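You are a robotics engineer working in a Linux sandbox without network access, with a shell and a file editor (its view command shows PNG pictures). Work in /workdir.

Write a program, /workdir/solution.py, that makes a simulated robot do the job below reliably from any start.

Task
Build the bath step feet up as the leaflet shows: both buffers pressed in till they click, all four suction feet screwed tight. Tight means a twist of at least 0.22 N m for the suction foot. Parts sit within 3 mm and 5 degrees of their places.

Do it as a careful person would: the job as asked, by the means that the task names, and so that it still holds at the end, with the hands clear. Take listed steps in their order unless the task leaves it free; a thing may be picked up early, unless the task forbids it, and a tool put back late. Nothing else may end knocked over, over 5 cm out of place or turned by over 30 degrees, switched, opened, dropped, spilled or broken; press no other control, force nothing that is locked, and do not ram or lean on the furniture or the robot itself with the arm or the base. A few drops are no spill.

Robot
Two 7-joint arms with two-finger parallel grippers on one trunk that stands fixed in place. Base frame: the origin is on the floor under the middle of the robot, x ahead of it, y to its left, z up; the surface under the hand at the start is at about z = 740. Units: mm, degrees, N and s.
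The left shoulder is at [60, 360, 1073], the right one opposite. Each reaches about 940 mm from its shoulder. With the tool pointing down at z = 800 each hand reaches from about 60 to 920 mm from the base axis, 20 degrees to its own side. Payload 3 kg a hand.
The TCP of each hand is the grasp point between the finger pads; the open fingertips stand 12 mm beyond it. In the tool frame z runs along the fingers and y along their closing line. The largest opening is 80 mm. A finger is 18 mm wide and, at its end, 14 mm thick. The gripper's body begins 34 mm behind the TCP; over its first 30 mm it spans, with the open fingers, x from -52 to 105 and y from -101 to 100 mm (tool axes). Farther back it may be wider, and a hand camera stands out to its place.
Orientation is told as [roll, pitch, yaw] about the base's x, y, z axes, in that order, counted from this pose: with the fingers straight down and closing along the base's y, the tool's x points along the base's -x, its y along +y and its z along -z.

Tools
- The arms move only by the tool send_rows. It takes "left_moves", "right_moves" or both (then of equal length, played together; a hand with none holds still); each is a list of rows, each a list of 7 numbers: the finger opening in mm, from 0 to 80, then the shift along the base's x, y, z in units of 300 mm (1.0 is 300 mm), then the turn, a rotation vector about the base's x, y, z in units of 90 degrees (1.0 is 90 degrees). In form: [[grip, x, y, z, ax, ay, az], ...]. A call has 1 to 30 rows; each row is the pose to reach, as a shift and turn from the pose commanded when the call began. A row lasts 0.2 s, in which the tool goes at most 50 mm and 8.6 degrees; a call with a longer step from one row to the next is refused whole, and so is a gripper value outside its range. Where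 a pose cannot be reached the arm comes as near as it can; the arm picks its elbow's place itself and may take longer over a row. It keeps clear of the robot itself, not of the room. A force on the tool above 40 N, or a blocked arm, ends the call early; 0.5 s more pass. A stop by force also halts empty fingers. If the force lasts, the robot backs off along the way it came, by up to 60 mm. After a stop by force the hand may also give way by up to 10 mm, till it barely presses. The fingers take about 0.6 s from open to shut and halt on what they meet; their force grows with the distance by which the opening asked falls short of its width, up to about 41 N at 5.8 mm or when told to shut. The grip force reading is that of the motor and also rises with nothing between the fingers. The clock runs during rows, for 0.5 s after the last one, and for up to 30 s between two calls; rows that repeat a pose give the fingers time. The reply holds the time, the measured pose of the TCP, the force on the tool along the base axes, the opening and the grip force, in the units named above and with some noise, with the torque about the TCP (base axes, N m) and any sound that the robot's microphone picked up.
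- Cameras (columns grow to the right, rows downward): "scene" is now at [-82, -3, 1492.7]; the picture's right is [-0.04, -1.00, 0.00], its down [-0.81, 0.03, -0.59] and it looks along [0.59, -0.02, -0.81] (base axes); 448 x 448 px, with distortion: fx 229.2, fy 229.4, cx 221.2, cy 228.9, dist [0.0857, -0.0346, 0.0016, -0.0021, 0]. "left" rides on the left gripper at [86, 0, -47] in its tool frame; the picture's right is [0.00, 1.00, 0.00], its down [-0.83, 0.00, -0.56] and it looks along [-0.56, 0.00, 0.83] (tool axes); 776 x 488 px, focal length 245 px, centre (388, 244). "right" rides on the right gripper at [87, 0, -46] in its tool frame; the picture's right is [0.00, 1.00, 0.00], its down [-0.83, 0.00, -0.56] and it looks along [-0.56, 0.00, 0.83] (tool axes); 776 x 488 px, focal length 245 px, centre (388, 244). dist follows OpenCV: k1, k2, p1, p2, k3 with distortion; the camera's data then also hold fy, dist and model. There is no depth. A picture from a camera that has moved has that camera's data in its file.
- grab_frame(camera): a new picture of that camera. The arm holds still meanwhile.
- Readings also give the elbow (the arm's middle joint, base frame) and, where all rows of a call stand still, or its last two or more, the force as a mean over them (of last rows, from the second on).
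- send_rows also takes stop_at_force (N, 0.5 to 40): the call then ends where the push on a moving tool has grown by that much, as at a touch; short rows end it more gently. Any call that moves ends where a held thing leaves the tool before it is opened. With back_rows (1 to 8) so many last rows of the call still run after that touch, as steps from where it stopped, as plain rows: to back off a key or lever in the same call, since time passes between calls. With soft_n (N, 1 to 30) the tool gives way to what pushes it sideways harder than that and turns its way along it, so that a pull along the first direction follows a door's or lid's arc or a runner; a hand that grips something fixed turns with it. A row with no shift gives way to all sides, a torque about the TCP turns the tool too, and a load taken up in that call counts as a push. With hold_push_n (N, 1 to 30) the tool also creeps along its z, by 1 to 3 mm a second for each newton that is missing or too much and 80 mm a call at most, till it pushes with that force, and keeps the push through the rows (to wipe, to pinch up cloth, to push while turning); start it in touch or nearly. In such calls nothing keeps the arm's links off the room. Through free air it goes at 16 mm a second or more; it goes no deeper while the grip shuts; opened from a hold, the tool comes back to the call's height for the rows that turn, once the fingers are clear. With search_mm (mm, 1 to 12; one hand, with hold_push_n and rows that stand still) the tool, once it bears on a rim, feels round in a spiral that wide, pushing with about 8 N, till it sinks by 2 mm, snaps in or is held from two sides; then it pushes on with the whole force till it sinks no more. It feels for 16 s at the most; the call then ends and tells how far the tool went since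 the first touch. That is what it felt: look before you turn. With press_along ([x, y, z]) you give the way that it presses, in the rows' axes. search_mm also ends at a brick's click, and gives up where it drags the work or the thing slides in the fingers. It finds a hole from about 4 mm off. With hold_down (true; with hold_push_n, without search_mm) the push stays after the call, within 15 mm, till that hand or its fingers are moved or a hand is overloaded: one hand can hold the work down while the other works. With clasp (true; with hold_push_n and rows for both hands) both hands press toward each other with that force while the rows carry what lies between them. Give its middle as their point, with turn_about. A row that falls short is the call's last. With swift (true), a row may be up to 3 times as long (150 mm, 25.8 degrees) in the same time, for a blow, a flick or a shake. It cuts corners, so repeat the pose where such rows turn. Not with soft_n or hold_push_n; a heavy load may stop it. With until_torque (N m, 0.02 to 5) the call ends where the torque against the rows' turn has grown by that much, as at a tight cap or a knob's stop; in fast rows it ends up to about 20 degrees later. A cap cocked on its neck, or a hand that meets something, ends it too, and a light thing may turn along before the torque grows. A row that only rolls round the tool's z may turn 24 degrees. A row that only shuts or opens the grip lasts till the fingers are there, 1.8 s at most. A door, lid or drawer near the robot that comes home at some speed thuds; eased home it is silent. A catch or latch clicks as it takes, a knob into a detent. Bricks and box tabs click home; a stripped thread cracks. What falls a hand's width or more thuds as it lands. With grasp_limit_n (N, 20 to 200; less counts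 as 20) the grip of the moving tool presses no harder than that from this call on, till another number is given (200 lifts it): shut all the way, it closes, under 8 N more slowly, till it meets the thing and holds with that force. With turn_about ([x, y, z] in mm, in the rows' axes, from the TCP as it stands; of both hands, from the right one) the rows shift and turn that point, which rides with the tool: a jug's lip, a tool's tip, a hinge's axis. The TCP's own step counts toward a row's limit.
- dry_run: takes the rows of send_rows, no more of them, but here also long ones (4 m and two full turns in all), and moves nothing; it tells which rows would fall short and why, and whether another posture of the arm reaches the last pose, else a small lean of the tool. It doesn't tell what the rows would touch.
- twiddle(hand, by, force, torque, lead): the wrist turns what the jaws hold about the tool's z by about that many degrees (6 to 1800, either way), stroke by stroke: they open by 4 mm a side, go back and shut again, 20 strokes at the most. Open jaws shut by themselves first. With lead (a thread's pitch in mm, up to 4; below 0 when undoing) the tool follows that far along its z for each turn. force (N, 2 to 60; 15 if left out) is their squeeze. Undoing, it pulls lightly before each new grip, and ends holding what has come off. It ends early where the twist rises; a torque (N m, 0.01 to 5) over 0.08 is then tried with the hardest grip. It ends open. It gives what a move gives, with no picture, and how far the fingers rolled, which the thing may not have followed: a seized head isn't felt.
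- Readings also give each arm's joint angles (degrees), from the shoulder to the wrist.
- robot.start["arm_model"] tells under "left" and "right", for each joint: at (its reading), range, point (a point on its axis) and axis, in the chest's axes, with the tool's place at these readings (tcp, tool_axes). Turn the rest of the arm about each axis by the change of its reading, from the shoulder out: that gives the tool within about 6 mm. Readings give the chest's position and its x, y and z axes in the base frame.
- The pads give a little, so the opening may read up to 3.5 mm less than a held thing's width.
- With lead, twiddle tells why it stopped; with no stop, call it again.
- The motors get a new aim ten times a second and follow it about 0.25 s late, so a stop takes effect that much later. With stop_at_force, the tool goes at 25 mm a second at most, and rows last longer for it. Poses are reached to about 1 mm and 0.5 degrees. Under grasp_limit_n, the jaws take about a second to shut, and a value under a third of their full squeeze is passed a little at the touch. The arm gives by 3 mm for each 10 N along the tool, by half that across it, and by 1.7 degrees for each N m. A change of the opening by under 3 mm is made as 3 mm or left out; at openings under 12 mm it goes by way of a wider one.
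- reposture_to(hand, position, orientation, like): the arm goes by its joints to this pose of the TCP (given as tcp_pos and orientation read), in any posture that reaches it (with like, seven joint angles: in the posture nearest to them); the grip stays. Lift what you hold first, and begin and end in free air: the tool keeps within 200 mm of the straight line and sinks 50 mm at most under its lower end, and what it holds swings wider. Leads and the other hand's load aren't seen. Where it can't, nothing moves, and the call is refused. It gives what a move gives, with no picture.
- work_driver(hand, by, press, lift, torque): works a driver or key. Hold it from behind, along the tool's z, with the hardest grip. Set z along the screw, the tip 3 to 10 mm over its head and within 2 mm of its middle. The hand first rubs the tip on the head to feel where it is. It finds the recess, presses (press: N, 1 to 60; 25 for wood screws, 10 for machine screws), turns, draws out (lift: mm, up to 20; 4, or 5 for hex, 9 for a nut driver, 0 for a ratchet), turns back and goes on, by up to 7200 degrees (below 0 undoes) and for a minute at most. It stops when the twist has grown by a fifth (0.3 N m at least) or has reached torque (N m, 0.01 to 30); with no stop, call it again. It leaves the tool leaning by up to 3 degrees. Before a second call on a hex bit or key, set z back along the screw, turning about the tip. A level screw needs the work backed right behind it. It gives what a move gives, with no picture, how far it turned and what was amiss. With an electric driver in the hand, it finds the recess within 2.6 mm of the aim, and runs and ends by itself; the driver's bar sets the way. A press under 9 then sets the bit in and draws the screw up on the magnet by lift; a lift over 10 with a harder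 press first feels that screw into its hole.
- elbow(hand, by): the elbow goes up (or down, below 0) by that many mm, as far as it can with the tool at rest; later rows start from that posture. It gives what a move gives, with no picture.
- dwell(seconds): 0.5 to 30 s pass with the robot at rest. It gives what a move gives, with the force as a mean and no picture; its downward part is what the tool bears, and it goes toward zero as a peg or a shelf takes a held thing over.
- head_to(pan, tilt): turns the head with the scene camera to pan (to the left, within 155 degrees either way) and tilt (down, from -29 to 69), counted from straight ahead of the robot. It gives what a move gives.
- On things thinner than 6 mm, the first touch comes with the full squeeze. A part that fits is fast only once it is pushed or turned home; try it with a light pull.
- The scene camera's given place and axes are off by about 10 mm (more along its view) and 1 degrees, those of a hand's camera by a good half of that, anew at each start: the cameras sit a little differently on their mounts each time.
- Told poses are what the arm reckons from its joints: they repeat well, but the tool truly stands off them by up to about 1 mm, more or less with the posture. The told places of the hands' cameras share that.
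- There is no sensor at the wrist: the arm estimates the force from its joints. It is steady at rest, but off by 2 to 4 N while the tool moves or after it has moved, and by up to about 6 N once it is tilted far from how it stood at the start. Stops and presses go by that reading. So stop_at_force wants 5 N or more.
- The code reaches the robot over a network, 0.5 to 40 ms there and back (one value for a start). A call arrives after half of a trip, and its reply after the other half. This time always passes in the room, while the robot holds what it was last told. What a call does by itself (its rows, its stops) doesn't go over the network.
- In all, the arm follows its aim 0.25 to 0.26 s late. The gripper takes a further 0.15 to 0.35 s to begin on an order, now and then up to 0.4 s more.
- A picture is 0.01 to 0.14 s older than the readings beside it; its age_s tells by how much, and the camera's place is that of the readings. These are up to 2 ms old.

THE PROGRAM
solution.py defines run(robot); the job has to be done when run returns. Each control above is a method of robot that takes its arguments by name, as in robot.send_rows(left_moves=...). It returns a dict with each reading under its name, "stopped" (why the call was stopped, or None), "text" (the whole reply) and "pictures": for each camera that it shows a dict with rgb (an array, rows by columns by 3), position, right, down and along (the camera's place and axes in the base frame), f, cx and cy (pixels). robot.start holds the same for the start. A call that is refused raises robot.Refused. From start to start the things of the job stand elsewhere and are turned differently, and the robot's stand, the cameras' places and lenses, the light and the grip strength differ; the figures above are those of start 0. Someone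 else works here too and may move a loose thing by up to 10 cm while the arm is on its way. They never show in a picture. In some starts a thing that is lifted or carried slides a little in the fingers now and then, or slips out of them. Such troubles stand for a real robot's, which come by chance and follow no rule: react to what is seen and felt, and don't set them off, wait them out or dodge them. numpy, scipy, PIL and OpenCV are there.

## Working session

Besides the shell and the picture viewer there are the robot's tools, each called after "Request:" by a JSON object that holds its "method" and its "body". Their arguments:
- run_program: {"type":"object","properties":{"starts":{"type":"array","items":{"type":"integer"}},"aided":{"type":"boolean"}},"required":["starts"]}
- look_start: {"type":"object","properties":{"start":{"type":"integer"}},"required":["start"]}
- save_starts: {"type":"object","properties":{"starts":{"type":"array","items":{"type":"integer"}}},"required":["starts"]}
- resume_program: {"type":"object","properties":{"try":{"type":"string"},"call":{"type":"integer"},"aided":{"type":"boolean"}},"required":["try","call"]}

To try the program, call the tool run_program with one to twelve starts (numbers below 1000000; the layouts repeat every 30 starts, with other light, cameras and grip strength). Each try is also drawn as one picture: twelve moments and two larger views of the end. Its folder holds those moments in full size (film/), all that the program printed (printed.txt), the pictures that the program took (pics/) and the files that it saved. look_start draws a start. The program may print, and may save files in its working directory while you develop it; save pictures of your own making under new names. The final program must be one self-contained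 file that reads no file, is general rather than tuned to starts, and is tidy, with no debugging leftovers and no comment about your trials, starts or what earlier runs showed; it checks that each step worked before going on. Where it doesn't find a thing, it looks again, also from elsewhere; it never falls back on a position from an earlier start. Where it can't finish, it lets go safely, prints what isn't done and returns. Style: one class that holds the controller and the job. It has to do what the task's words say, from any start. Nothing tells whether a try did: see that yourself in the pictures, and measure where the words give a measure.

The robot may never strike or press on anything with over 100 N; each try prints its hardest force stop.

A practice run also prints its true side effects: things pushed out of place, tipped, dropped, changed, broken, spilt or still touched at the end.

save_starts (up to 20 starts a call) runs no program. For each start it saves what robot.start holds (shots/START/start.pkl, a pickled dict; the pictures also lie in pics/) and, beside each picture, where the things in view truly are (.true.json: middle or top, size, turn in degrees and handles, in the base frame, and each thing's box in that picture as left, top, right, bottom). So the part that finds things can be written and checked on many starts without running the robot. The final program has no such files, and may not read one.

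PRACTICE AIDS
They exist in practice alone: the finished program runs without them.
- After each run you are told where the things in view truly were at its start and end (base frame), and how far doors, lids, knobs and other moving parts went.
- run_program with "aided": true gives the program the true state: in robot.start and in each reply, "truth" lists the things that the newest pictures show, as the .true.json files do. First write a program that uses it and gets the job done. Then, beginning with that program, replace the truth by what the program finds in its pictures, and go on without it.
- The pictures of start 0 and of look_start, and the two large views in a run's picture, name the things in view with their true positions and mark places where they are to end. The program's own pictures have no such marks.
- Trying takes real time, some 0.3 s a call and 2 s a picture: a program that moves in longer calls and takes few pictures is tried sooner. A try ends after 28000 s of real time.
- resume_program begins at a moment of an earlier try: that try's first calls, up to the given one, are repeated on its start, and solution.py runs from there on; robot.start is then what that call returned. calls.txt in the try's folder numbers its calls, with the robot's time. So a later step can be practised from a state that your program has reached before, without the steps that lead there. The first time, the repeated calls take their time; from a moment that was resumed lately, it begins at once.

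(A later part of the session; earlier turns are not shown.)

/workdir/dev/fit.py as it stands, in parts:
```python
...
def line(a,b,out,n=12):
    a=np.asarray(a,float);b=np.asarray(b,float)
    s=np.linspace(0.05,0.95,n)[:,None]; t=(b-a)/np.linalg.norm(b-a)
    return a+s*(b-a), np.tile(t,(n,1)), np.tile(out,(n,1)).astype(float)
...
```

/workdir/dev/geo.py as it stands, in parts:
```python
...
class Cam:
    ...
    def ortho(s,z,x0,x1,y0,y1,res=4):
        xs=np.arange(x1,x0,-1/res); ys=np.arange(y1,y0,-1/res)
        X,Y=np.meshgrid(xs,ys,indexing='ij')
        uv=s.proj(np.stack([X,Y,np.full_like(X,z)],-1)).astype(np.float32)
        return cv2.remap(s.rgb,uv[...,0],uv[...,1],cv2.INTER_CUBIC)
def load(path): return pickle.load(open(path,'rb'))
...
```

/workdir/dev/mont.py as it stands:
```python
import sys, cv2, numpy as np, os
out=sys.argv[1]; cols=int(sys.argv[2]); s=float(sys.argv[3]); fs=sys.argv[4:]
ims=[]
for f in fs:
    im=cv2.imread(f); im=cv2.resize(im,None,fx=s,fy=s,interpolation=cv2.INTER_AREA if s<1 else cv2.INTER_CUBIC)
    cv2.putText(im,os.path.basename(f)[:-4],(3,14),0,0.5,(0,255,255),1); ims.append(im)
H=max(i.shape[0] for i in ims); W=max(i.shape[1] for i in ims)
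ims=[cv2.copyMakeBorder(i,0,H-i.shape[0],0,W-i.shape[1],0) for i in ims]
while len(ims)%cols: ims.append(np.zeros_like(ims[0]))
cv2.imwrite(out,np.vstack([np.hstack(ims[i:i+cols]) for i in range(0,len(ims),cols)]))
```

```bash
cd /workdir; python -c "
import pickle,numpy as np
for s in range(20):
    d=pickle.load(open(f'shots/{s}/start.pkl','rb'))
    print(s,d['left_tcp_pos'],d['left_orientation'],d['right_tcp_pos'],d['right_orientation'],d['chest position'], list(d['pictures'].keys()))
print(d.keys())
"; python dev/mont.py /tmp/m.png 2 1 shots/3/pics/000_left.png shots/3/pics/000_right.png shots/7/pics/000_left.png shots/7/pics/000_right.png
```

```text
0 [617.1, 285.9, 1021.2] [0.0, 0.0, 0.0] [574.4, -254.9, 1011.4] [0.1, -0.1, 0.0] [-0.1, -0.0, 1073.0] ['scene', 'right', 'left']
1 [573.3, 296.5, 1042.3] [0.0, 0.0, 0.0] [592.4, -231.8, 1099.7] [0.0, 0.0, 0.2] [-0.1, 0.0, 1073.1] ['scene', 'right', 'left']
2 [631.2, 242.6, 1063.2] [0.0, 0.0, 0.1] [571.2, -237.1, 1063.3] [0.0, 0.1, 0.0] [0.1, 0.0, 1073.0] ['scene', 'right', 'left']
3 [524.8, 230.0, 1085.6] [0.0, 0.0, 0.1] [566.4, -279.5, 997.5] [0.0, 0.0, 0.0] [-0.0, -0.0, 1072.8] ['scene', 'right', 'left']
4 [588.5, 327.4, 1044.4] [0.0, 0.0, 0.1] [511.9, -173.8, 1006.6] [0.0, 0.0, 0.1] [-0.1, 0.1, 1072.9] ['scene', 'right', 'left']
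5 [591.1, 212.7, 998.6] [0.0, 0.0, 0.1] [551.9, -183.6, 1061.9] [0.0, 0.2, -0.2] [-0.0, 0.1, 1072.9] ['scene', 'right', 'left']
6 [500.8, 215.4, 1034.2] [0.1, 0.1, 0.0] [540.5, -151.6, 1074.7] [-0.1, 0.0, 0.2] [-0.1, -0.2, 1073.0] ['scene', 'right', 'left']
7 [521.7, 308.1, 993.4] [0.0, 0.0, 0.2] [635.2, -223.3, 1006.4] [0.0, 0.0, 0.0] [-0.0, -0.1, 1073.0] ['scene', 'right', 'left']
8 [564.6, 275.5, 1041.2] [0.0, 0.0, 0.0] [580.9, -240.9, 1047.1] [0.2, 0.0, -0.2] [-0.2, -0.2, 1073.0] ['scene', 'right', 'left']
9 [628.3, 286.6, 1098.4] [0.0, -0.1, -0.1] [542.4, -163.5, 1089.5] [0.0, 0.0, 0.0] [-0.0, -0.0, 1072.9] ['scene', 'right', 'left']
10 [616.1, 254.8, 1096.9] [0.0, 0.0, 0.0] [632.3, -232.4, 992.0] [0.0, 0.0, 0.0] [-0.0, -0.2, 1072.9] ['scene', 'right', 'left']
11 [549.0, 246.0, 1051.4] [0.0, 0.0, -0.1] [599.9, -275.7, 1080.9] [0.0, 0.1, 0.1] [0.0, 0.1, 1073.2] ['scene', 'right', 'left']
12 [610.3, 233.5, 1054.9] [0.0, -0.1, 0.0] [631.5, -212.0, 1099.6] [0.0, 0.0, 0.1] [0.1, -0.0, 1073.0] ['scene', 'right', 'left']
13 [600.5, 314.8, 994.3] [0.0, 0.0, 0.1] [581.0, -177.8, 1028.9] [0.0, 0.0, 0.1] [-0.1, -0.2, 1072.9] ['scene', 'right', 'left']
14 [632.7, 239.1, 1080.8] [0.0, 0.0, 0.0] [534.1, -258.6, 1086.8] [0.0, 0.0, -0.1] [0.1, -0.1, 1073.0] ['scene', 'right', 'left']
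15 [590.3, 246.0, 1004.4] [0.0, -0.1, 0.1] [551.1, -198.1, 1096.4] [0.0, 0.0, 0.2] [-0.1, 0.1, 1073.1] ['scene', 'right', 'left']
16 [593.1, 275.0, 1050.5] [0.0, 0.0, 0.1] [543.6, -263.8, 1025.3] [0.0, 0.0, 0.1] [-0.2, -0.1, 1072.9] ['scene', 'right', 'left']
17 [528.6, 299.4, 1019.7] [0.0, 0.0, 0.1] [611.3, -263.7, 1096.5] [0.0, 0.0, 0.0] [-0.1, -0.0, 1073.1] ['scene', 'right', 'left']
18 [617.5, 269.1, 1051.7] [0.1, 0.0, 0.0] [526.2, -234.0, 1085.9] [0.0, 0.0, 0.1] [0.1, -0.1, 1073.0] ['scene', 'right', 'left']
19 [566.5, 226.6, 1002.1] [0.0, 0.0, 0.0] [505.8, -198.0, 1047.7] [0.0, 0.0, 0.0] [-0.1, -0.0, 1073.0] ['scene', 'right', 'left']
dict_keys(['stopped', 'text', 'clock', 'left_tcp_pos', 'left_orientation', 'left_ft_force', 'left_wrist_torque', 'left_opening', 'left_grip_force', 'left_joint angles', 'left_elbow', 'right_tcp_pos', 'right_orientation', 'right_ft_force', 'right_wrist_torque', 'right_opening', 'right_grip_force', 'right_joint angles', 'right_elbow', 'chest position', 'chest axes', 'head pan, tilt', 'pictures', 'arm_model'])
```

View /tmp/m.png

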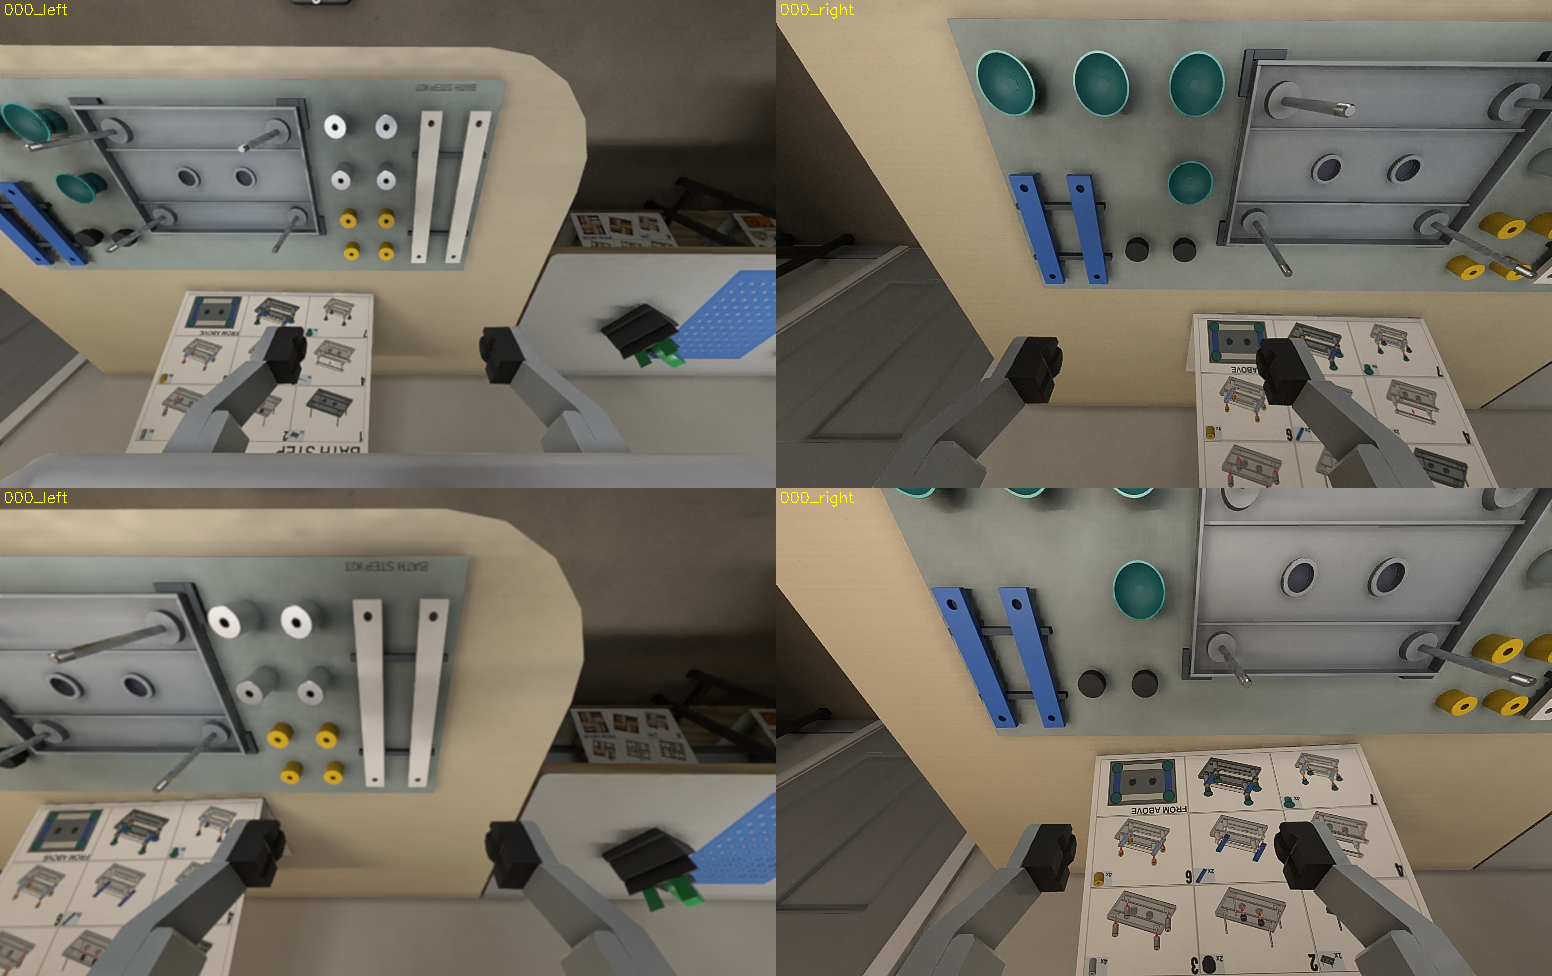

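```bash
cd /workdir; cat runs/004_start0/solution.py | tail -50; python dev/mont.py /tmp/m2.png 3 0.8 runs/004_start0/r0{0,1,2,3,4,5,6,7,8}.png
```

```text
        extra = [l for l in r['text'].split('\n') if not l.startswith(('clock', 'left_', 'right_', 'chest', 'head pan'))]
        if extra: print('   ', extra)
        return r
    def sync(self, h):
        self.pos[h] = np.array(self.last[h + '_tcp_pos'], float)
        self.rot[h] = rot(self.last[h + '_orientation'])
    def move(self, h, pos=None, rpy=None, grip=None, step=40, hold=0, astep=8.0, tag='move', **kw):
        pos = self.pos[h] if pos is None else np.array(pos, float)
        R = self.rot[h] if rpy is None else rot(rpy)
        if grip is not None: self.grip[h] = grip
        d = pos - self.pos[h]
        rv = (R * self.rot[h].inv()).as_rotvec(degrees=True)
        n = int(max(1, np.ceil(np.linalg.norm(d) / step), np.ceil(np.linalg.norm(rv) / astep)))
        rows = [[float(self.grip[h])] + list(d * k / n / 300) + list(rv * k / n / 90) for k in range(1, n + 1)]
        rows += [rows[-1]] * hold
        r = self.robot.send_rows(**{h + '_moves': [[float(v) for v in row] for row in rows]}, **kw)
        self.note(r, h, tag)
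        self.pos[h], self.rot[h] = pos, R
        if r['stopped'] or 'hold_push_n' in kw or 'soft_n' in kw: self.sync(h)
        return r
    def snap(self, cam, name):
        r = self.robot.grab_frame(camera=cam)
        p = r['pictures'][cam]
        d = dict(p); d['reading'] = {k: v for k, v in self.last.items() if k not in ('pictures', 'arm_model')}
        if 'truth' in r: d['truth'] = r['truth']
        pickle.dump(d, open(name + '.pkl', 'wb'))
        cv2.imwrite(name + '.png', p['rgb'][..., ::-1])
        return p

def run(robot):
    b = Base(robot)
    b.move('left', [560, 450, 1020], [0,0,0])
    k=0
    for pos,rpy in [([590,-300,950],[0,30,0]),([600,-250,900],[0,15,0]),([590,-160,950],[0,30,0]),([590,-45,950],[0,30,0]),([560,-45,930],[0,0,0]),
                    ([560,-45,950],[0,30,-60]),([560,-45,950],[0,30,60]),([560,-45,930],[0,0,90]),([560,-45,930],[0,0,0]),([560,-45,930],[0,0,-90]),
                    ([560,-45,930],[0,0,0]),([558,-88,830],[0,0,0]),([520,-88,830],[0,0,0]),([558,-88,930],[0,0,0]),([488,-160,900],[0,0,0]),([628,-160,900],[0,0,0]),([628,75,900],[0,0,0]),([488,75,900],[0,0,0]),
                    ([600,150,930],[0,20,0]), ([650,-280,930],[0,0,0]),([650,-280,830],[0,0,0]),([600,-280,830],[0,-25,0])]:
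        b.move('right', pos, rpy, hold=2)
        b.snap('right', 'r%02d'%k); k+=1
    b.move('right', [560,-350,1000],[0,0,0])
    for g in (60,40,28,10,0):
        b.move('right', grip=g, hold=4)
        b.snap('right', 'g%02d'%g)
    k=0
    b.move('left', [590,300,1000],[0,30,0])
    for pos,rpy in [([590,300,950],[0,30,0]),([600,200,900],[0,15,0]),([590,100,950],[0,30,0]),([590,-45,950],[0,30,0]),([560,-45,930],[0,0,0]),
                    ([560,45,950],[0,30,-60]),([560,45,950],[0,30,60]),([560,-45,930],[0,0,90]),([560,-45,930],[0,0,0]),([560,-45,930],[0,0,-90]),([560,200,930],[0,0,0])]:
        if k==3: b.move('right', [560,-500,1000],[0,0,0])
        b.move('left', pos, rpy, hold=2)
        b.snap('left', 'l%02d'%k); k+=1
```

View /tmp/m2.png

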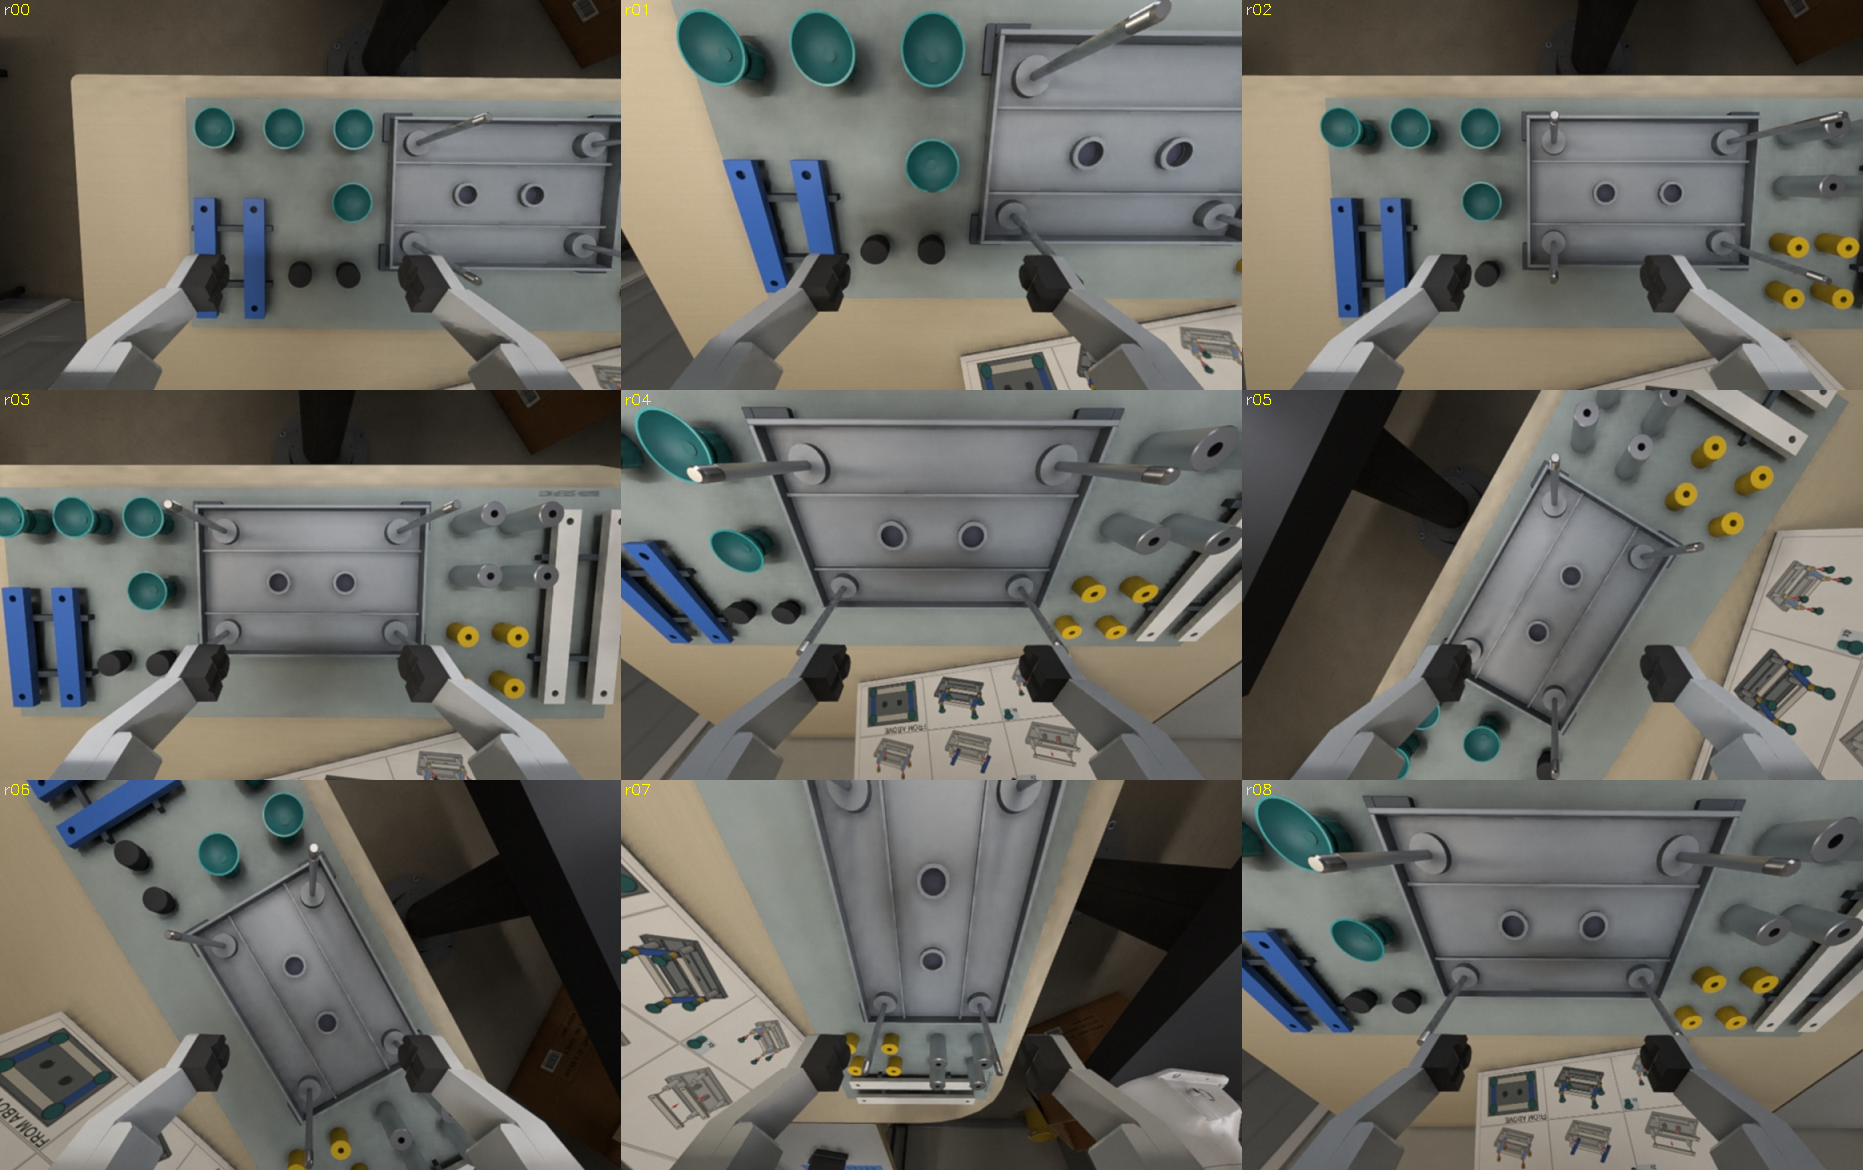

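```bash
cd /workdir; python dev/mont.py /tmp/m3.png 3 0.8 runs/005_start0/b0_{open,over}.png runs/010_start1/t0_over.png runs/010_start1/t2_over.png runs/010_start1/t3_hover.png runs/010_start1/l0_over.png runs/014_start0/f0_{hover,held}.png runs/010_start1/l1_done.png; cat runs/010_start1/solution.py | tail -50
```

```text
        if np.linalg.norm(np.array(q)-p)<1: break
        print('MOVED',t); p=q
        b.move(h,b.pos[h]*[1,1,0]+[0,0,up]); b.move(h,[*p,up])
    r=b.move(h,[*p,z],hold=1,step=5,stop_at_force=10)
    b.move(h,grip=0,hold=1,tag='shut '+tag)
    b.move(h,[*p,up],hold=1)
    b.snap(h,tag+'_held')

def push(b,h,s,z0,z1,dz=6,lim=30):
    z=z0
    while True:
        z=max(z-dz,z1-16)
        b.move(h,[*s,z],step=4,hold=2,tag='z%d'%z)
        if b.last[h+'_ft_force'][2]>lim or b.last[h+'_tcp_pos'][2]<z1 or z<=z1-16: break
    b.move(h,[*s,b.last[h+'_tcp_pos'][2]],hold=1)

def run(robot):
    robot.start.update(robot.dwell(seconds=0.5))
    b = Base(robot)
    L,R='left','right'
    rods=[(492,-160),(628,-160),(492,70),(628,70)]
    for k,(p,s) in enumerate(zip([(480,160),(550,160),(480,225),(550,225)],rods)):
        if k:
            pick(b,L,'leg tube',p,800,-90,46,f't{k}',up=940)
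            b.move(L,[*s,940],[0,0,0])
        b.move(L,[*s,924],[0,0,0],hold=2)
        b.snap(L,f't{k}_over')
        push(b,L,s,924,845,20,28)
        b.move(L,grip=46)
        b.move(L,[*s,900],[0,0,0])
        b.move(L,[*s,900],[0,40,90],grip=14,hold=2,tag='tilt')
        b.snap(L,f't{k}_tilt')
        b.move(L,[*s,870],hold=1,step=5,stop_at_force=10)
        push(b,L,s,870,825,12,28)
        b.snap(L,f't{k}_in')
        b.move(L,[*s,900],hold=1)
        b.move(L,[*s,940],[0,0,0])
        b.snap(L,f't{k}_done')
        print(near(b,'leg tube',np.array(s)))
    for k,(p,s) in enumerate([((595,287),(628,-45)),((595,353),(492,-45))]):
        pick(b,L,'long brace',p,768,0,44,f'l{k}',up=920)
        b.move(L,[*s,920],[0,0,-90])
        b.move(L,[*s,882],hold=2)
        b.snap(L,f'l{k}_over')
        push(b,L,s,882,815,6,30)
        b.snap(L,f'l{k}_in')
        b.move(L,grip=44,tag='open')
        b.move(L,[*s,920],hold=1)
        b.snap(L,f'l{k}_done')
        print(near(b,'long brace',np.array(s)))
```

View /tmp/m3.png

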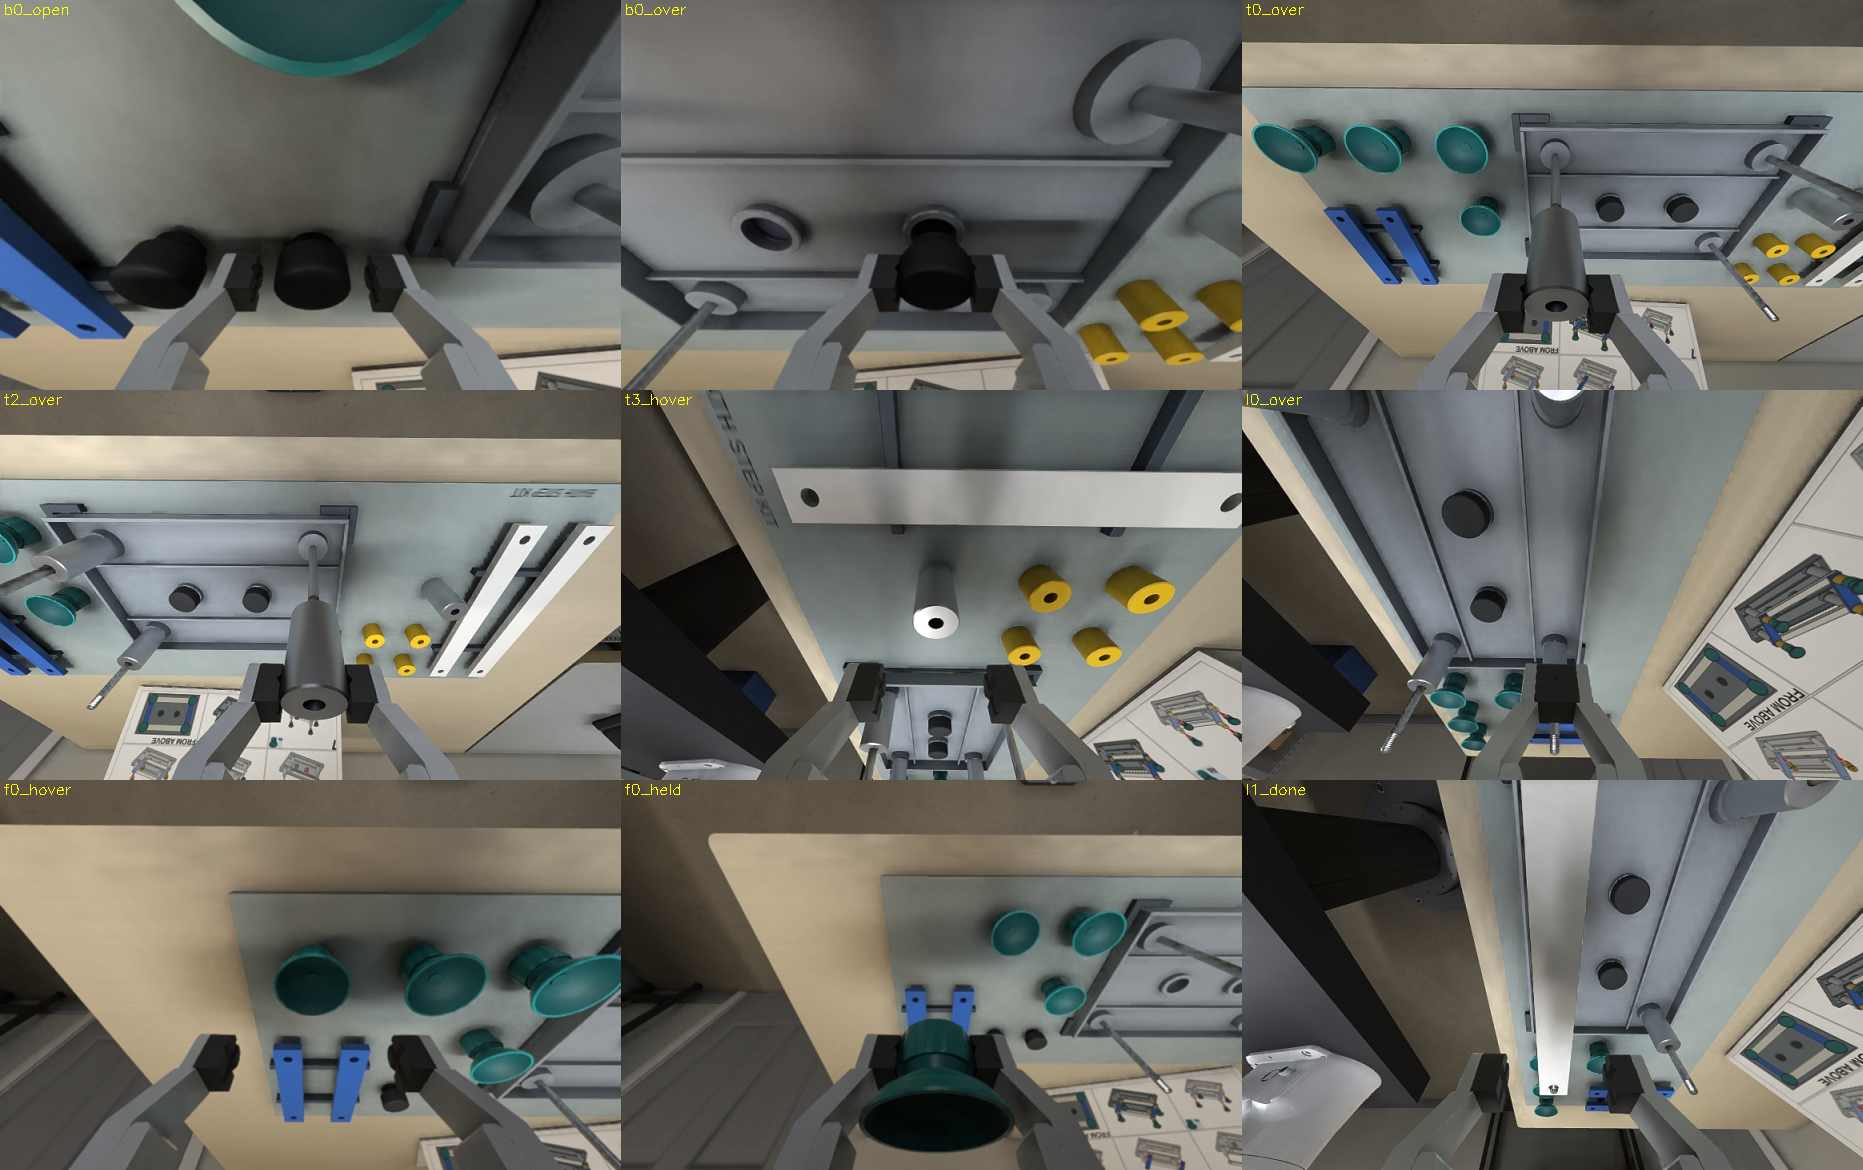

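```bash
cd /workdir; tail -42 runs/013_start0/solution.py; grep -h -A1 STOP runs/0{05,09,12,13}*/printed.txt | cut -c1-420 | head -24; head -20 runs/013_start0/calls.txt | cut -c1-250; python - <<'E'
import json
for s in range(20):
    t=json.load(open(f'shots/{s}/pics/000_scene.true.json'))
    t=t if isinstance(t,list) else t.get('things',t)
    print(s,[ {k:v for k,v in x.items() if k!='box'} for x in t if x['name'] not in ('leg tube','spacer','long brace','cross brace','suction foot')])
E
```

```text
    b.move(h,[*p,up],[0,0,yaw],grip=grip)
    for i in range(3):
        b.move(h,[*p,max(z+45,840)],hold=1)
        b.snap(h,tag+'_hover')
        t=near(b,name,np.array(p)); q=t['centre'][:2]
        if np.linalg.norm(np.array(q)-p)<1: break
        print('MOVED',t); p=q
        b.move(h,b.pos[h]*[1,1,0]+[0,0,up]); b.move(h,[*p,up])
    r=b.move(h,[*p,z],hold=1,step=5,stop_at_force=10)
    b.move(h,grip=0,hold=1,tag='shut '+tag)
    b.move(h,[*p,up],hold=1)
    b.snap(h,tag+'_held')

def push(b,h,s,z0,z1,dz=6,lim=30):
    z=z0
    while True:
        z=max(z-dz,z1-16)
        b.move(h,[*s,z],step=4,hold=2,tag='z%d'%z)
        if b.last[h+'_ft_force'][2]>lim or b.last[h+'_tcp_pos'][2]<z1 or z<=z1-16: break
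    b.move(h,[*s,b.last[h+'_tcp_pos'][2]],hold=1)

def run(robot):
    b = Base(robot)
    L,R='left','right'
    b.move(L,[560,420,1000])
    for k,(p,z,s) in enumerate([((480,-335),784,(492,-160)),((480,-420),766,(628,-160))]):
        pick(b,R,'suction foot',p,z,0,70,f'f{k}',up=930)
        print(near(b,'suction foot',np.array(p)))
        b.move(R,[*s,930],[0,0,0])
        z0=868+z-752
        b.move(R,[*s,z0+5],hold=2,tag='over')
        b.snap(R,f'f{k}_over')
        b.move(R,[*s,z0-14],step=2,stop_at_force=8,tag='touch')
        b.snap(R,f'f{k}_touch'); print(near(b,'suction foot',np.array(s)))
        for i in range(3):
            b.move(R,rpy=[0,0,-30*(i+1)],astep=6,hold=2,hold_push_n=5,tag='turn')
            b.snap(R,f'f{k}_turn'); print(near(b,'suction foot',np.array(s)))
        for i in range(3):
            r=b.note(robot.twiddle(hand=R,by=720,force=20,torque=0.3,lead=1.25),R,'twiddle'); b.sync(R)
            b.snap(R,f'f{k}_tw{i}'); print(near(b,'suction foot',np.array(s)))
        b.move(R,grip=75)
        b.move(R,[*s,940],[0,0,0])
touch right t 17.6 [491.9, -160.5, 891.4] [0.3, -0.2, 0.0] F [-1.7, -0.5, 0.3] T [0.06, -0.11, 0.2] open 47.3 40.3 STOP
    ['stopped in row 10 (right hand): the force on the tool changed by as much as was asked']
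--
twiddle right t 118.5 [491.5, -160.9, 887.6] [2.2, 0.8, 53.4] F [-0.1, 0.2, 0.8] T [0.02, 0.01, 0.11] open 73.4 0.0 STOP
    ['fingers rolled: 266.0', 'strokes: 4', 'stopped: the twist at the wrist rose to the torque asked for']
--
twiddle right t 132.7 [491.8, -160.5, 887.6] [1.9, 1.4, 45.3] F [-1.9, -1.3, -0.4] T [0.09, -0.21, -0.1] open 72.5 0.0 STOP
    ['fingers rolled: 1.0', 'strokes: 2', 'stopped: the twist at the wrist rose to the torque asked for']
--
touch right t 152.1 [627.8, -160.6, 881.1] [0.1, 0.0, -0.1] F [-0.7, -0.8, -1.4] T [0.05, -0.08, -0.02] open 30.4 40.9 STOP
    ['stopped in row 6 (right hand): the force on the tool changed by as much as was asked']
--
twiddle right t 248.7 [627.6, -161.7, 870.4] [0.0, -0.4, 25.9] F [0.8, 0.8, -1.5] T [-0.06, 0.12, 0.03] open 47.9 0.1 STOP
    ['fingers rolled: 280.0', 'strokes: 4', 'stopped: the twist at the wrist rose to the torque asked for']
--
twiddle right t 261.7 [627.6, -161.7, 870.3] [0.0, -0.4, 25.1] F [0.3, -0.1, -0.3] T [0.02, 0.02, 0.17] open 46.1 0.2 STOP
    ['fingers rolled: 1.0', 'strokes: 2', 'stopped: the twist at the wrist rose to the torque asked for']
1 1.4 s send_rows
2 2.7 s send_rows
3 4.1 s send_rows
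4 4.1 s grab_frame
5 7.3 s send_rows
6 9.1 s send_rows
7 10.7 s send_rows
8 10.7 s grab_frame
9 13.1 s send_rows
10 15.0 s send_rows
11 15.0 s grab_frame
12 17.6 s send_rows
13 17.6 s grab_frame
14 19.8 s send_rows
15 19.8 s grab_frame
16 21.8 s send_rows
17 21.8 s grab_frame
18 23.8 s send_rows
19 23.9 s grab_frame
20 89.3 s twiddle
0 []
1 []
2 []
3 []
4 []
5 []
6 []
7 []
8 []
9 []
10 []
11 []
12 []
13 []
14 []
15 []
16 []
17 []
18 []
19 []
```

```bash
cd /workdir; sed -n 1,200p runs/013_start0/printed.txt | cut -c1-200 | grep -v "^    " | head -70; cat runs/004_start0/pics/$(ls runs/004_start0/pics | grep json | head -1)
```

```text
shut f0 right t 9.1 [479.8, -334.9, 784.1] [0.0, -0.1, 0.0] F [-0.1, -1.0, 0.3] T [-0.03, 0.05, 0.05] open 47.3 40.5 
{'name': 'suction foot', 'centre': [480.0, -334.0, 915.0], 'size': [50.0, 50.0, 34.0], 'yaw': -90.0, 'tilt': 0, 'foot_top_z': [898.0, 932.0]}
over right t 15.0 [491.8, -160.3, 904.8] [0.1, -0.1, 0.1] F [-0.7, -0.5, -1.0] T [0.07, -0.06, 0.07] open 47.3 39.7 
touch right t 17.6 [491.9, -160.5, 891.4] [0.3, -0.2, 0.0] F [-1.7, -0.5, 0.3] T [0.06, -0.11, 0.2] open 47.3 40.3 STOP
{'name': 'suction foot', 'centre': [492.0, -160.0, 876.0], 'size': [50.0, 50.0, 34.0], 'yaw': -90.0, 'tilt': 0, 'foot_top_z': [860.0, 893.0]}
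turn right t 19.8 [492.1, -160.2, 891.2] [0.3, 0.3, -30.1] F [-1.8, -0.9, 5.0] T [0.09, -0.15, 0.0] open 47.3 40.6 
{'name': 'suction foot', 'centre': [492.0, -160.0, 876.0], 'size': [50.0, 50.0, 34.0], 'yaw': -120.0, 'tilt': 0, 'foot_top_z': [859.0, 893.0]}
turn right t 21.8 [492.3, -160.0, 891.1] [0.1, -0.2, -60.1] F [-5.1, -3.6, 6.8] T [0.51, -0.78, 0.1] open 47.3 40.9 
{'name': 'suction foot', 'centre': [492.0, -160.0, 876.0], 'size': [50.0, 50.0, 34.0], 'yaw': -150.0, 'tilt': 0, 'foot_top_z': [859.0, 893.0]}
turn right t 23.8 [492.4, -159.9, 890.8] [0.0, -0.1, -89.7] F [1.0, -0.7, 4.6] T [-0.12, -0.33, 0.21] open 47.3 41.0 
{'name': 'suction foot', 'centre': [492.0, -160.0, 876.0], 'size': [50.0, 50.0, 34.0], 'yaw': -180.0, 'tilt': 0, 'foot_top_z': [859.0, 893.0]}
twiddle right t 89.3 [491.5, -160.9, 888.9] [1.5, -0.4, 89.9] F [0.1, 0.0, -0.3] T [-0.01, 0.05, 0.18] open 72.4 0.1 
{'name': 'suction foot', 'centre': [491.0, -160.0, 874.0], 'size': [50.0, 50.0, 34.0], 'yaw': -179.0, 'tilt': 0, 'foot_top_z': [857.0, 890.0]}
twiddle right t 118.5 [491.5, -160.9, 887.6] [2.2, 0.8, 53.4] F [-0.1, 0.2, 0.8] T [0.02, 0.01, 0.11] open 73.4 0.0 STOP
{'name': 'suction foot', 'centre': [491.0, -160.0, 873.0], 'size': [50.0, 50.0, 34.0], 'yaw': -86.0, 'tilt': 0, 'foot_top_z': [856.0, 889.0]}
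twiddle right t 132.7 [491.8, -160.5, 887.6] [1.9, 1.4, 45.3] F [-1.9, -1.3, -0.4] T [0.09, -0.21, -0.1] open 72.5 0.0 STOP
{'name': 'suction foot', 'centre': [491.0, -160.0, 873.0], 'size': [50.0, 50.0, 34.0], 'yaw': -89.0, 'tilt': 0, 'foot_top_z': [856.0, 889.0]}
shut f1 right t 144.9 [479.6, -420.5, 766.1] [0.0, -0.1, -0.1] F [-0.7, -0.5, -0.3] T [0.0, -0.08, 0.13] open 30.4 41.0 
{'name': 'suction foot', 'centre': [480.0, -420.0, 933.0], 'size': [50.0, 50.0, 34.0], 'yaw': -90.0, 'tilt': 0, 'foot_top_z': [916.0, 950.0]}
over right t 150.3 [627.8, -159.8, 886.7] [0.1, 0.0, -0.1] F [1.1, 0.2, -0.9] T [-0.1, 0.12, 0.07] open 30.4 41.2 
touch right t 152.1 [627.8, -160.6, 881.1] [0.1, 0.0, -0.1] F [-0.7, -0.8, -1.4] T [0.05, -0.08, -0.02] open 30.4 40.9 STOP
{'name': 'suction foot', 'centre': [627.0, -160.0, 884.0], 'size': [50.0, 50.0, 34.0], 'yaw': -90.0, 'tilt': 0, 'foot_top_z': [867.0, 901.0]}
turn right t 154.1 [627.9, -160.7, 873.4] [0.1, 0.0, -29.9] F [-1.4, -4.1, 4.2] T [0.04, -0.11, 0.2] open 30.4 41.0 
{'name': 'suction foot', 'centre': [628.0, -160.0, 876.0], 'size': [50.0, 50.0, 34.0], 'yaw': -120.0, 'tilt': 0, 'foot_top_z': [860.0, 893.0]}
turn right t 156.3 [628.0, -160.5, 873.3] [0.1, -0.2, -59.9] F [0.2, -2.6, 5.3] T [0.03, -0.03, 0.13] open 30.4 40.7 
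{'name': 'suction foot', 'centre': [628.0, -160.0, 876.0], 'size': [50.0, 50.0, 34.0], 'yaw': -150.0, 'tilt': 0, 'foot_top_z': [859.0, 893.0]}
turn right t 158.6 [628.2, -160.5, 873.2] [0.0, 0.1, -90.0] F [-1.3, -3.0, 7.1] T [0.02, -0.43, 0.01] open 30.4 40.8 
{'name': 'suction foot', 'centre': [628.0, -160.0, 876.0], 'size': [50.0, 50.0, 34.0], 'yaw': -180.0, 'tilt': 0, 'foot_top_z': [859.0, 893.0]}
twiddle right t 211.2 [628.1, -161.7, 871.6] [0.5, 0.5, -90.7] F [0.0, 0.6, 0.6] T [-0.06, -0.04, 0.0] open 47.7 0.1 
{'name': 'suction foot', 'centre': [627.0, -160.0, 874.0], 'size': [50.0, 50.0, 34.0], 'yaw': -179.0, 'tilt': 0, 'foot_top_z': [857.0, 890.0]}
twiddle right t 248.7 [627.6, -161.7, 870.4] [0.0, -0.4, 25.9] F [0.8, 0.8, -1.5] T [-0.06, 0.12, 0.03] open 47.9 0.1 STOP
{'name': 'suction foot', 'centre': [627.0, -161.0, 873.0], 'size': [50.0, 50.0, 34.0], 'yaw': -108.0, 'tilt': 0, 'foot_top_z': [856.0, 889.0]}
twiddle right t 261.7 [627.6, -161.7, 870.3] [0.0, -0.4, 25.1] F [0.3, -0.1, -0.3] T [0.02, 0.02, 0.17] open 46.1 0.2 STOP
{'name': 'suction foot', 'centre': [627.0, -161.0, 873.0], 'size': [50.0, 50.0, 34.0], 'yaw': -108.0, 'tilt': 0, 'foot_top_z': [856.0, 889.0]}
{"position": [531.3, 284.9, 1068.5], "right": [-0.0013, 1.0, -0.0006], "down": [0.8267, 0.0014, 0.5626], "along": [0.5626, 0.0003, -0.8267], "f": 244.6, "cx": 388.0, "cy": 244.0, "age_s": 0.024}
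```

```bash
cd /workdir/dev; python - <<'E'
from geo import *
ims=[]
for s in range(20):
    d=pickle.load(open(f'../shots/{s}/start.pkl','rb'))
    out=[]
    for h,(y0,y1) in (('left',(0,560)),('right',(-600,0))):
        c=Cam(d['pictures'][h]); out.append(c.ortho(742,360,960,y0,y1,res=0.4))
    o=np.hstack(out)[...,::-1].copy()
    for x in (760,800,840): cv2.line(o,(0,int((960-x)*.4)),(20,int((960-x)*.4)),(0,0,255),1)
    cv2.line(o,(0,int((960-800)*.4)),(o.shape[1],int((960-800)*.4)),(0,0,255),1)
    cv2.putText(o,str(s),(5,20),0,.7,(0,255,255),2); ims.append(o)
cv2.imwrite('/tmp/m.png',np.vstack([np.hstack(ims[i:i+4]) for i in range(0,20,4)]))
E
```

```text
(no output)
```

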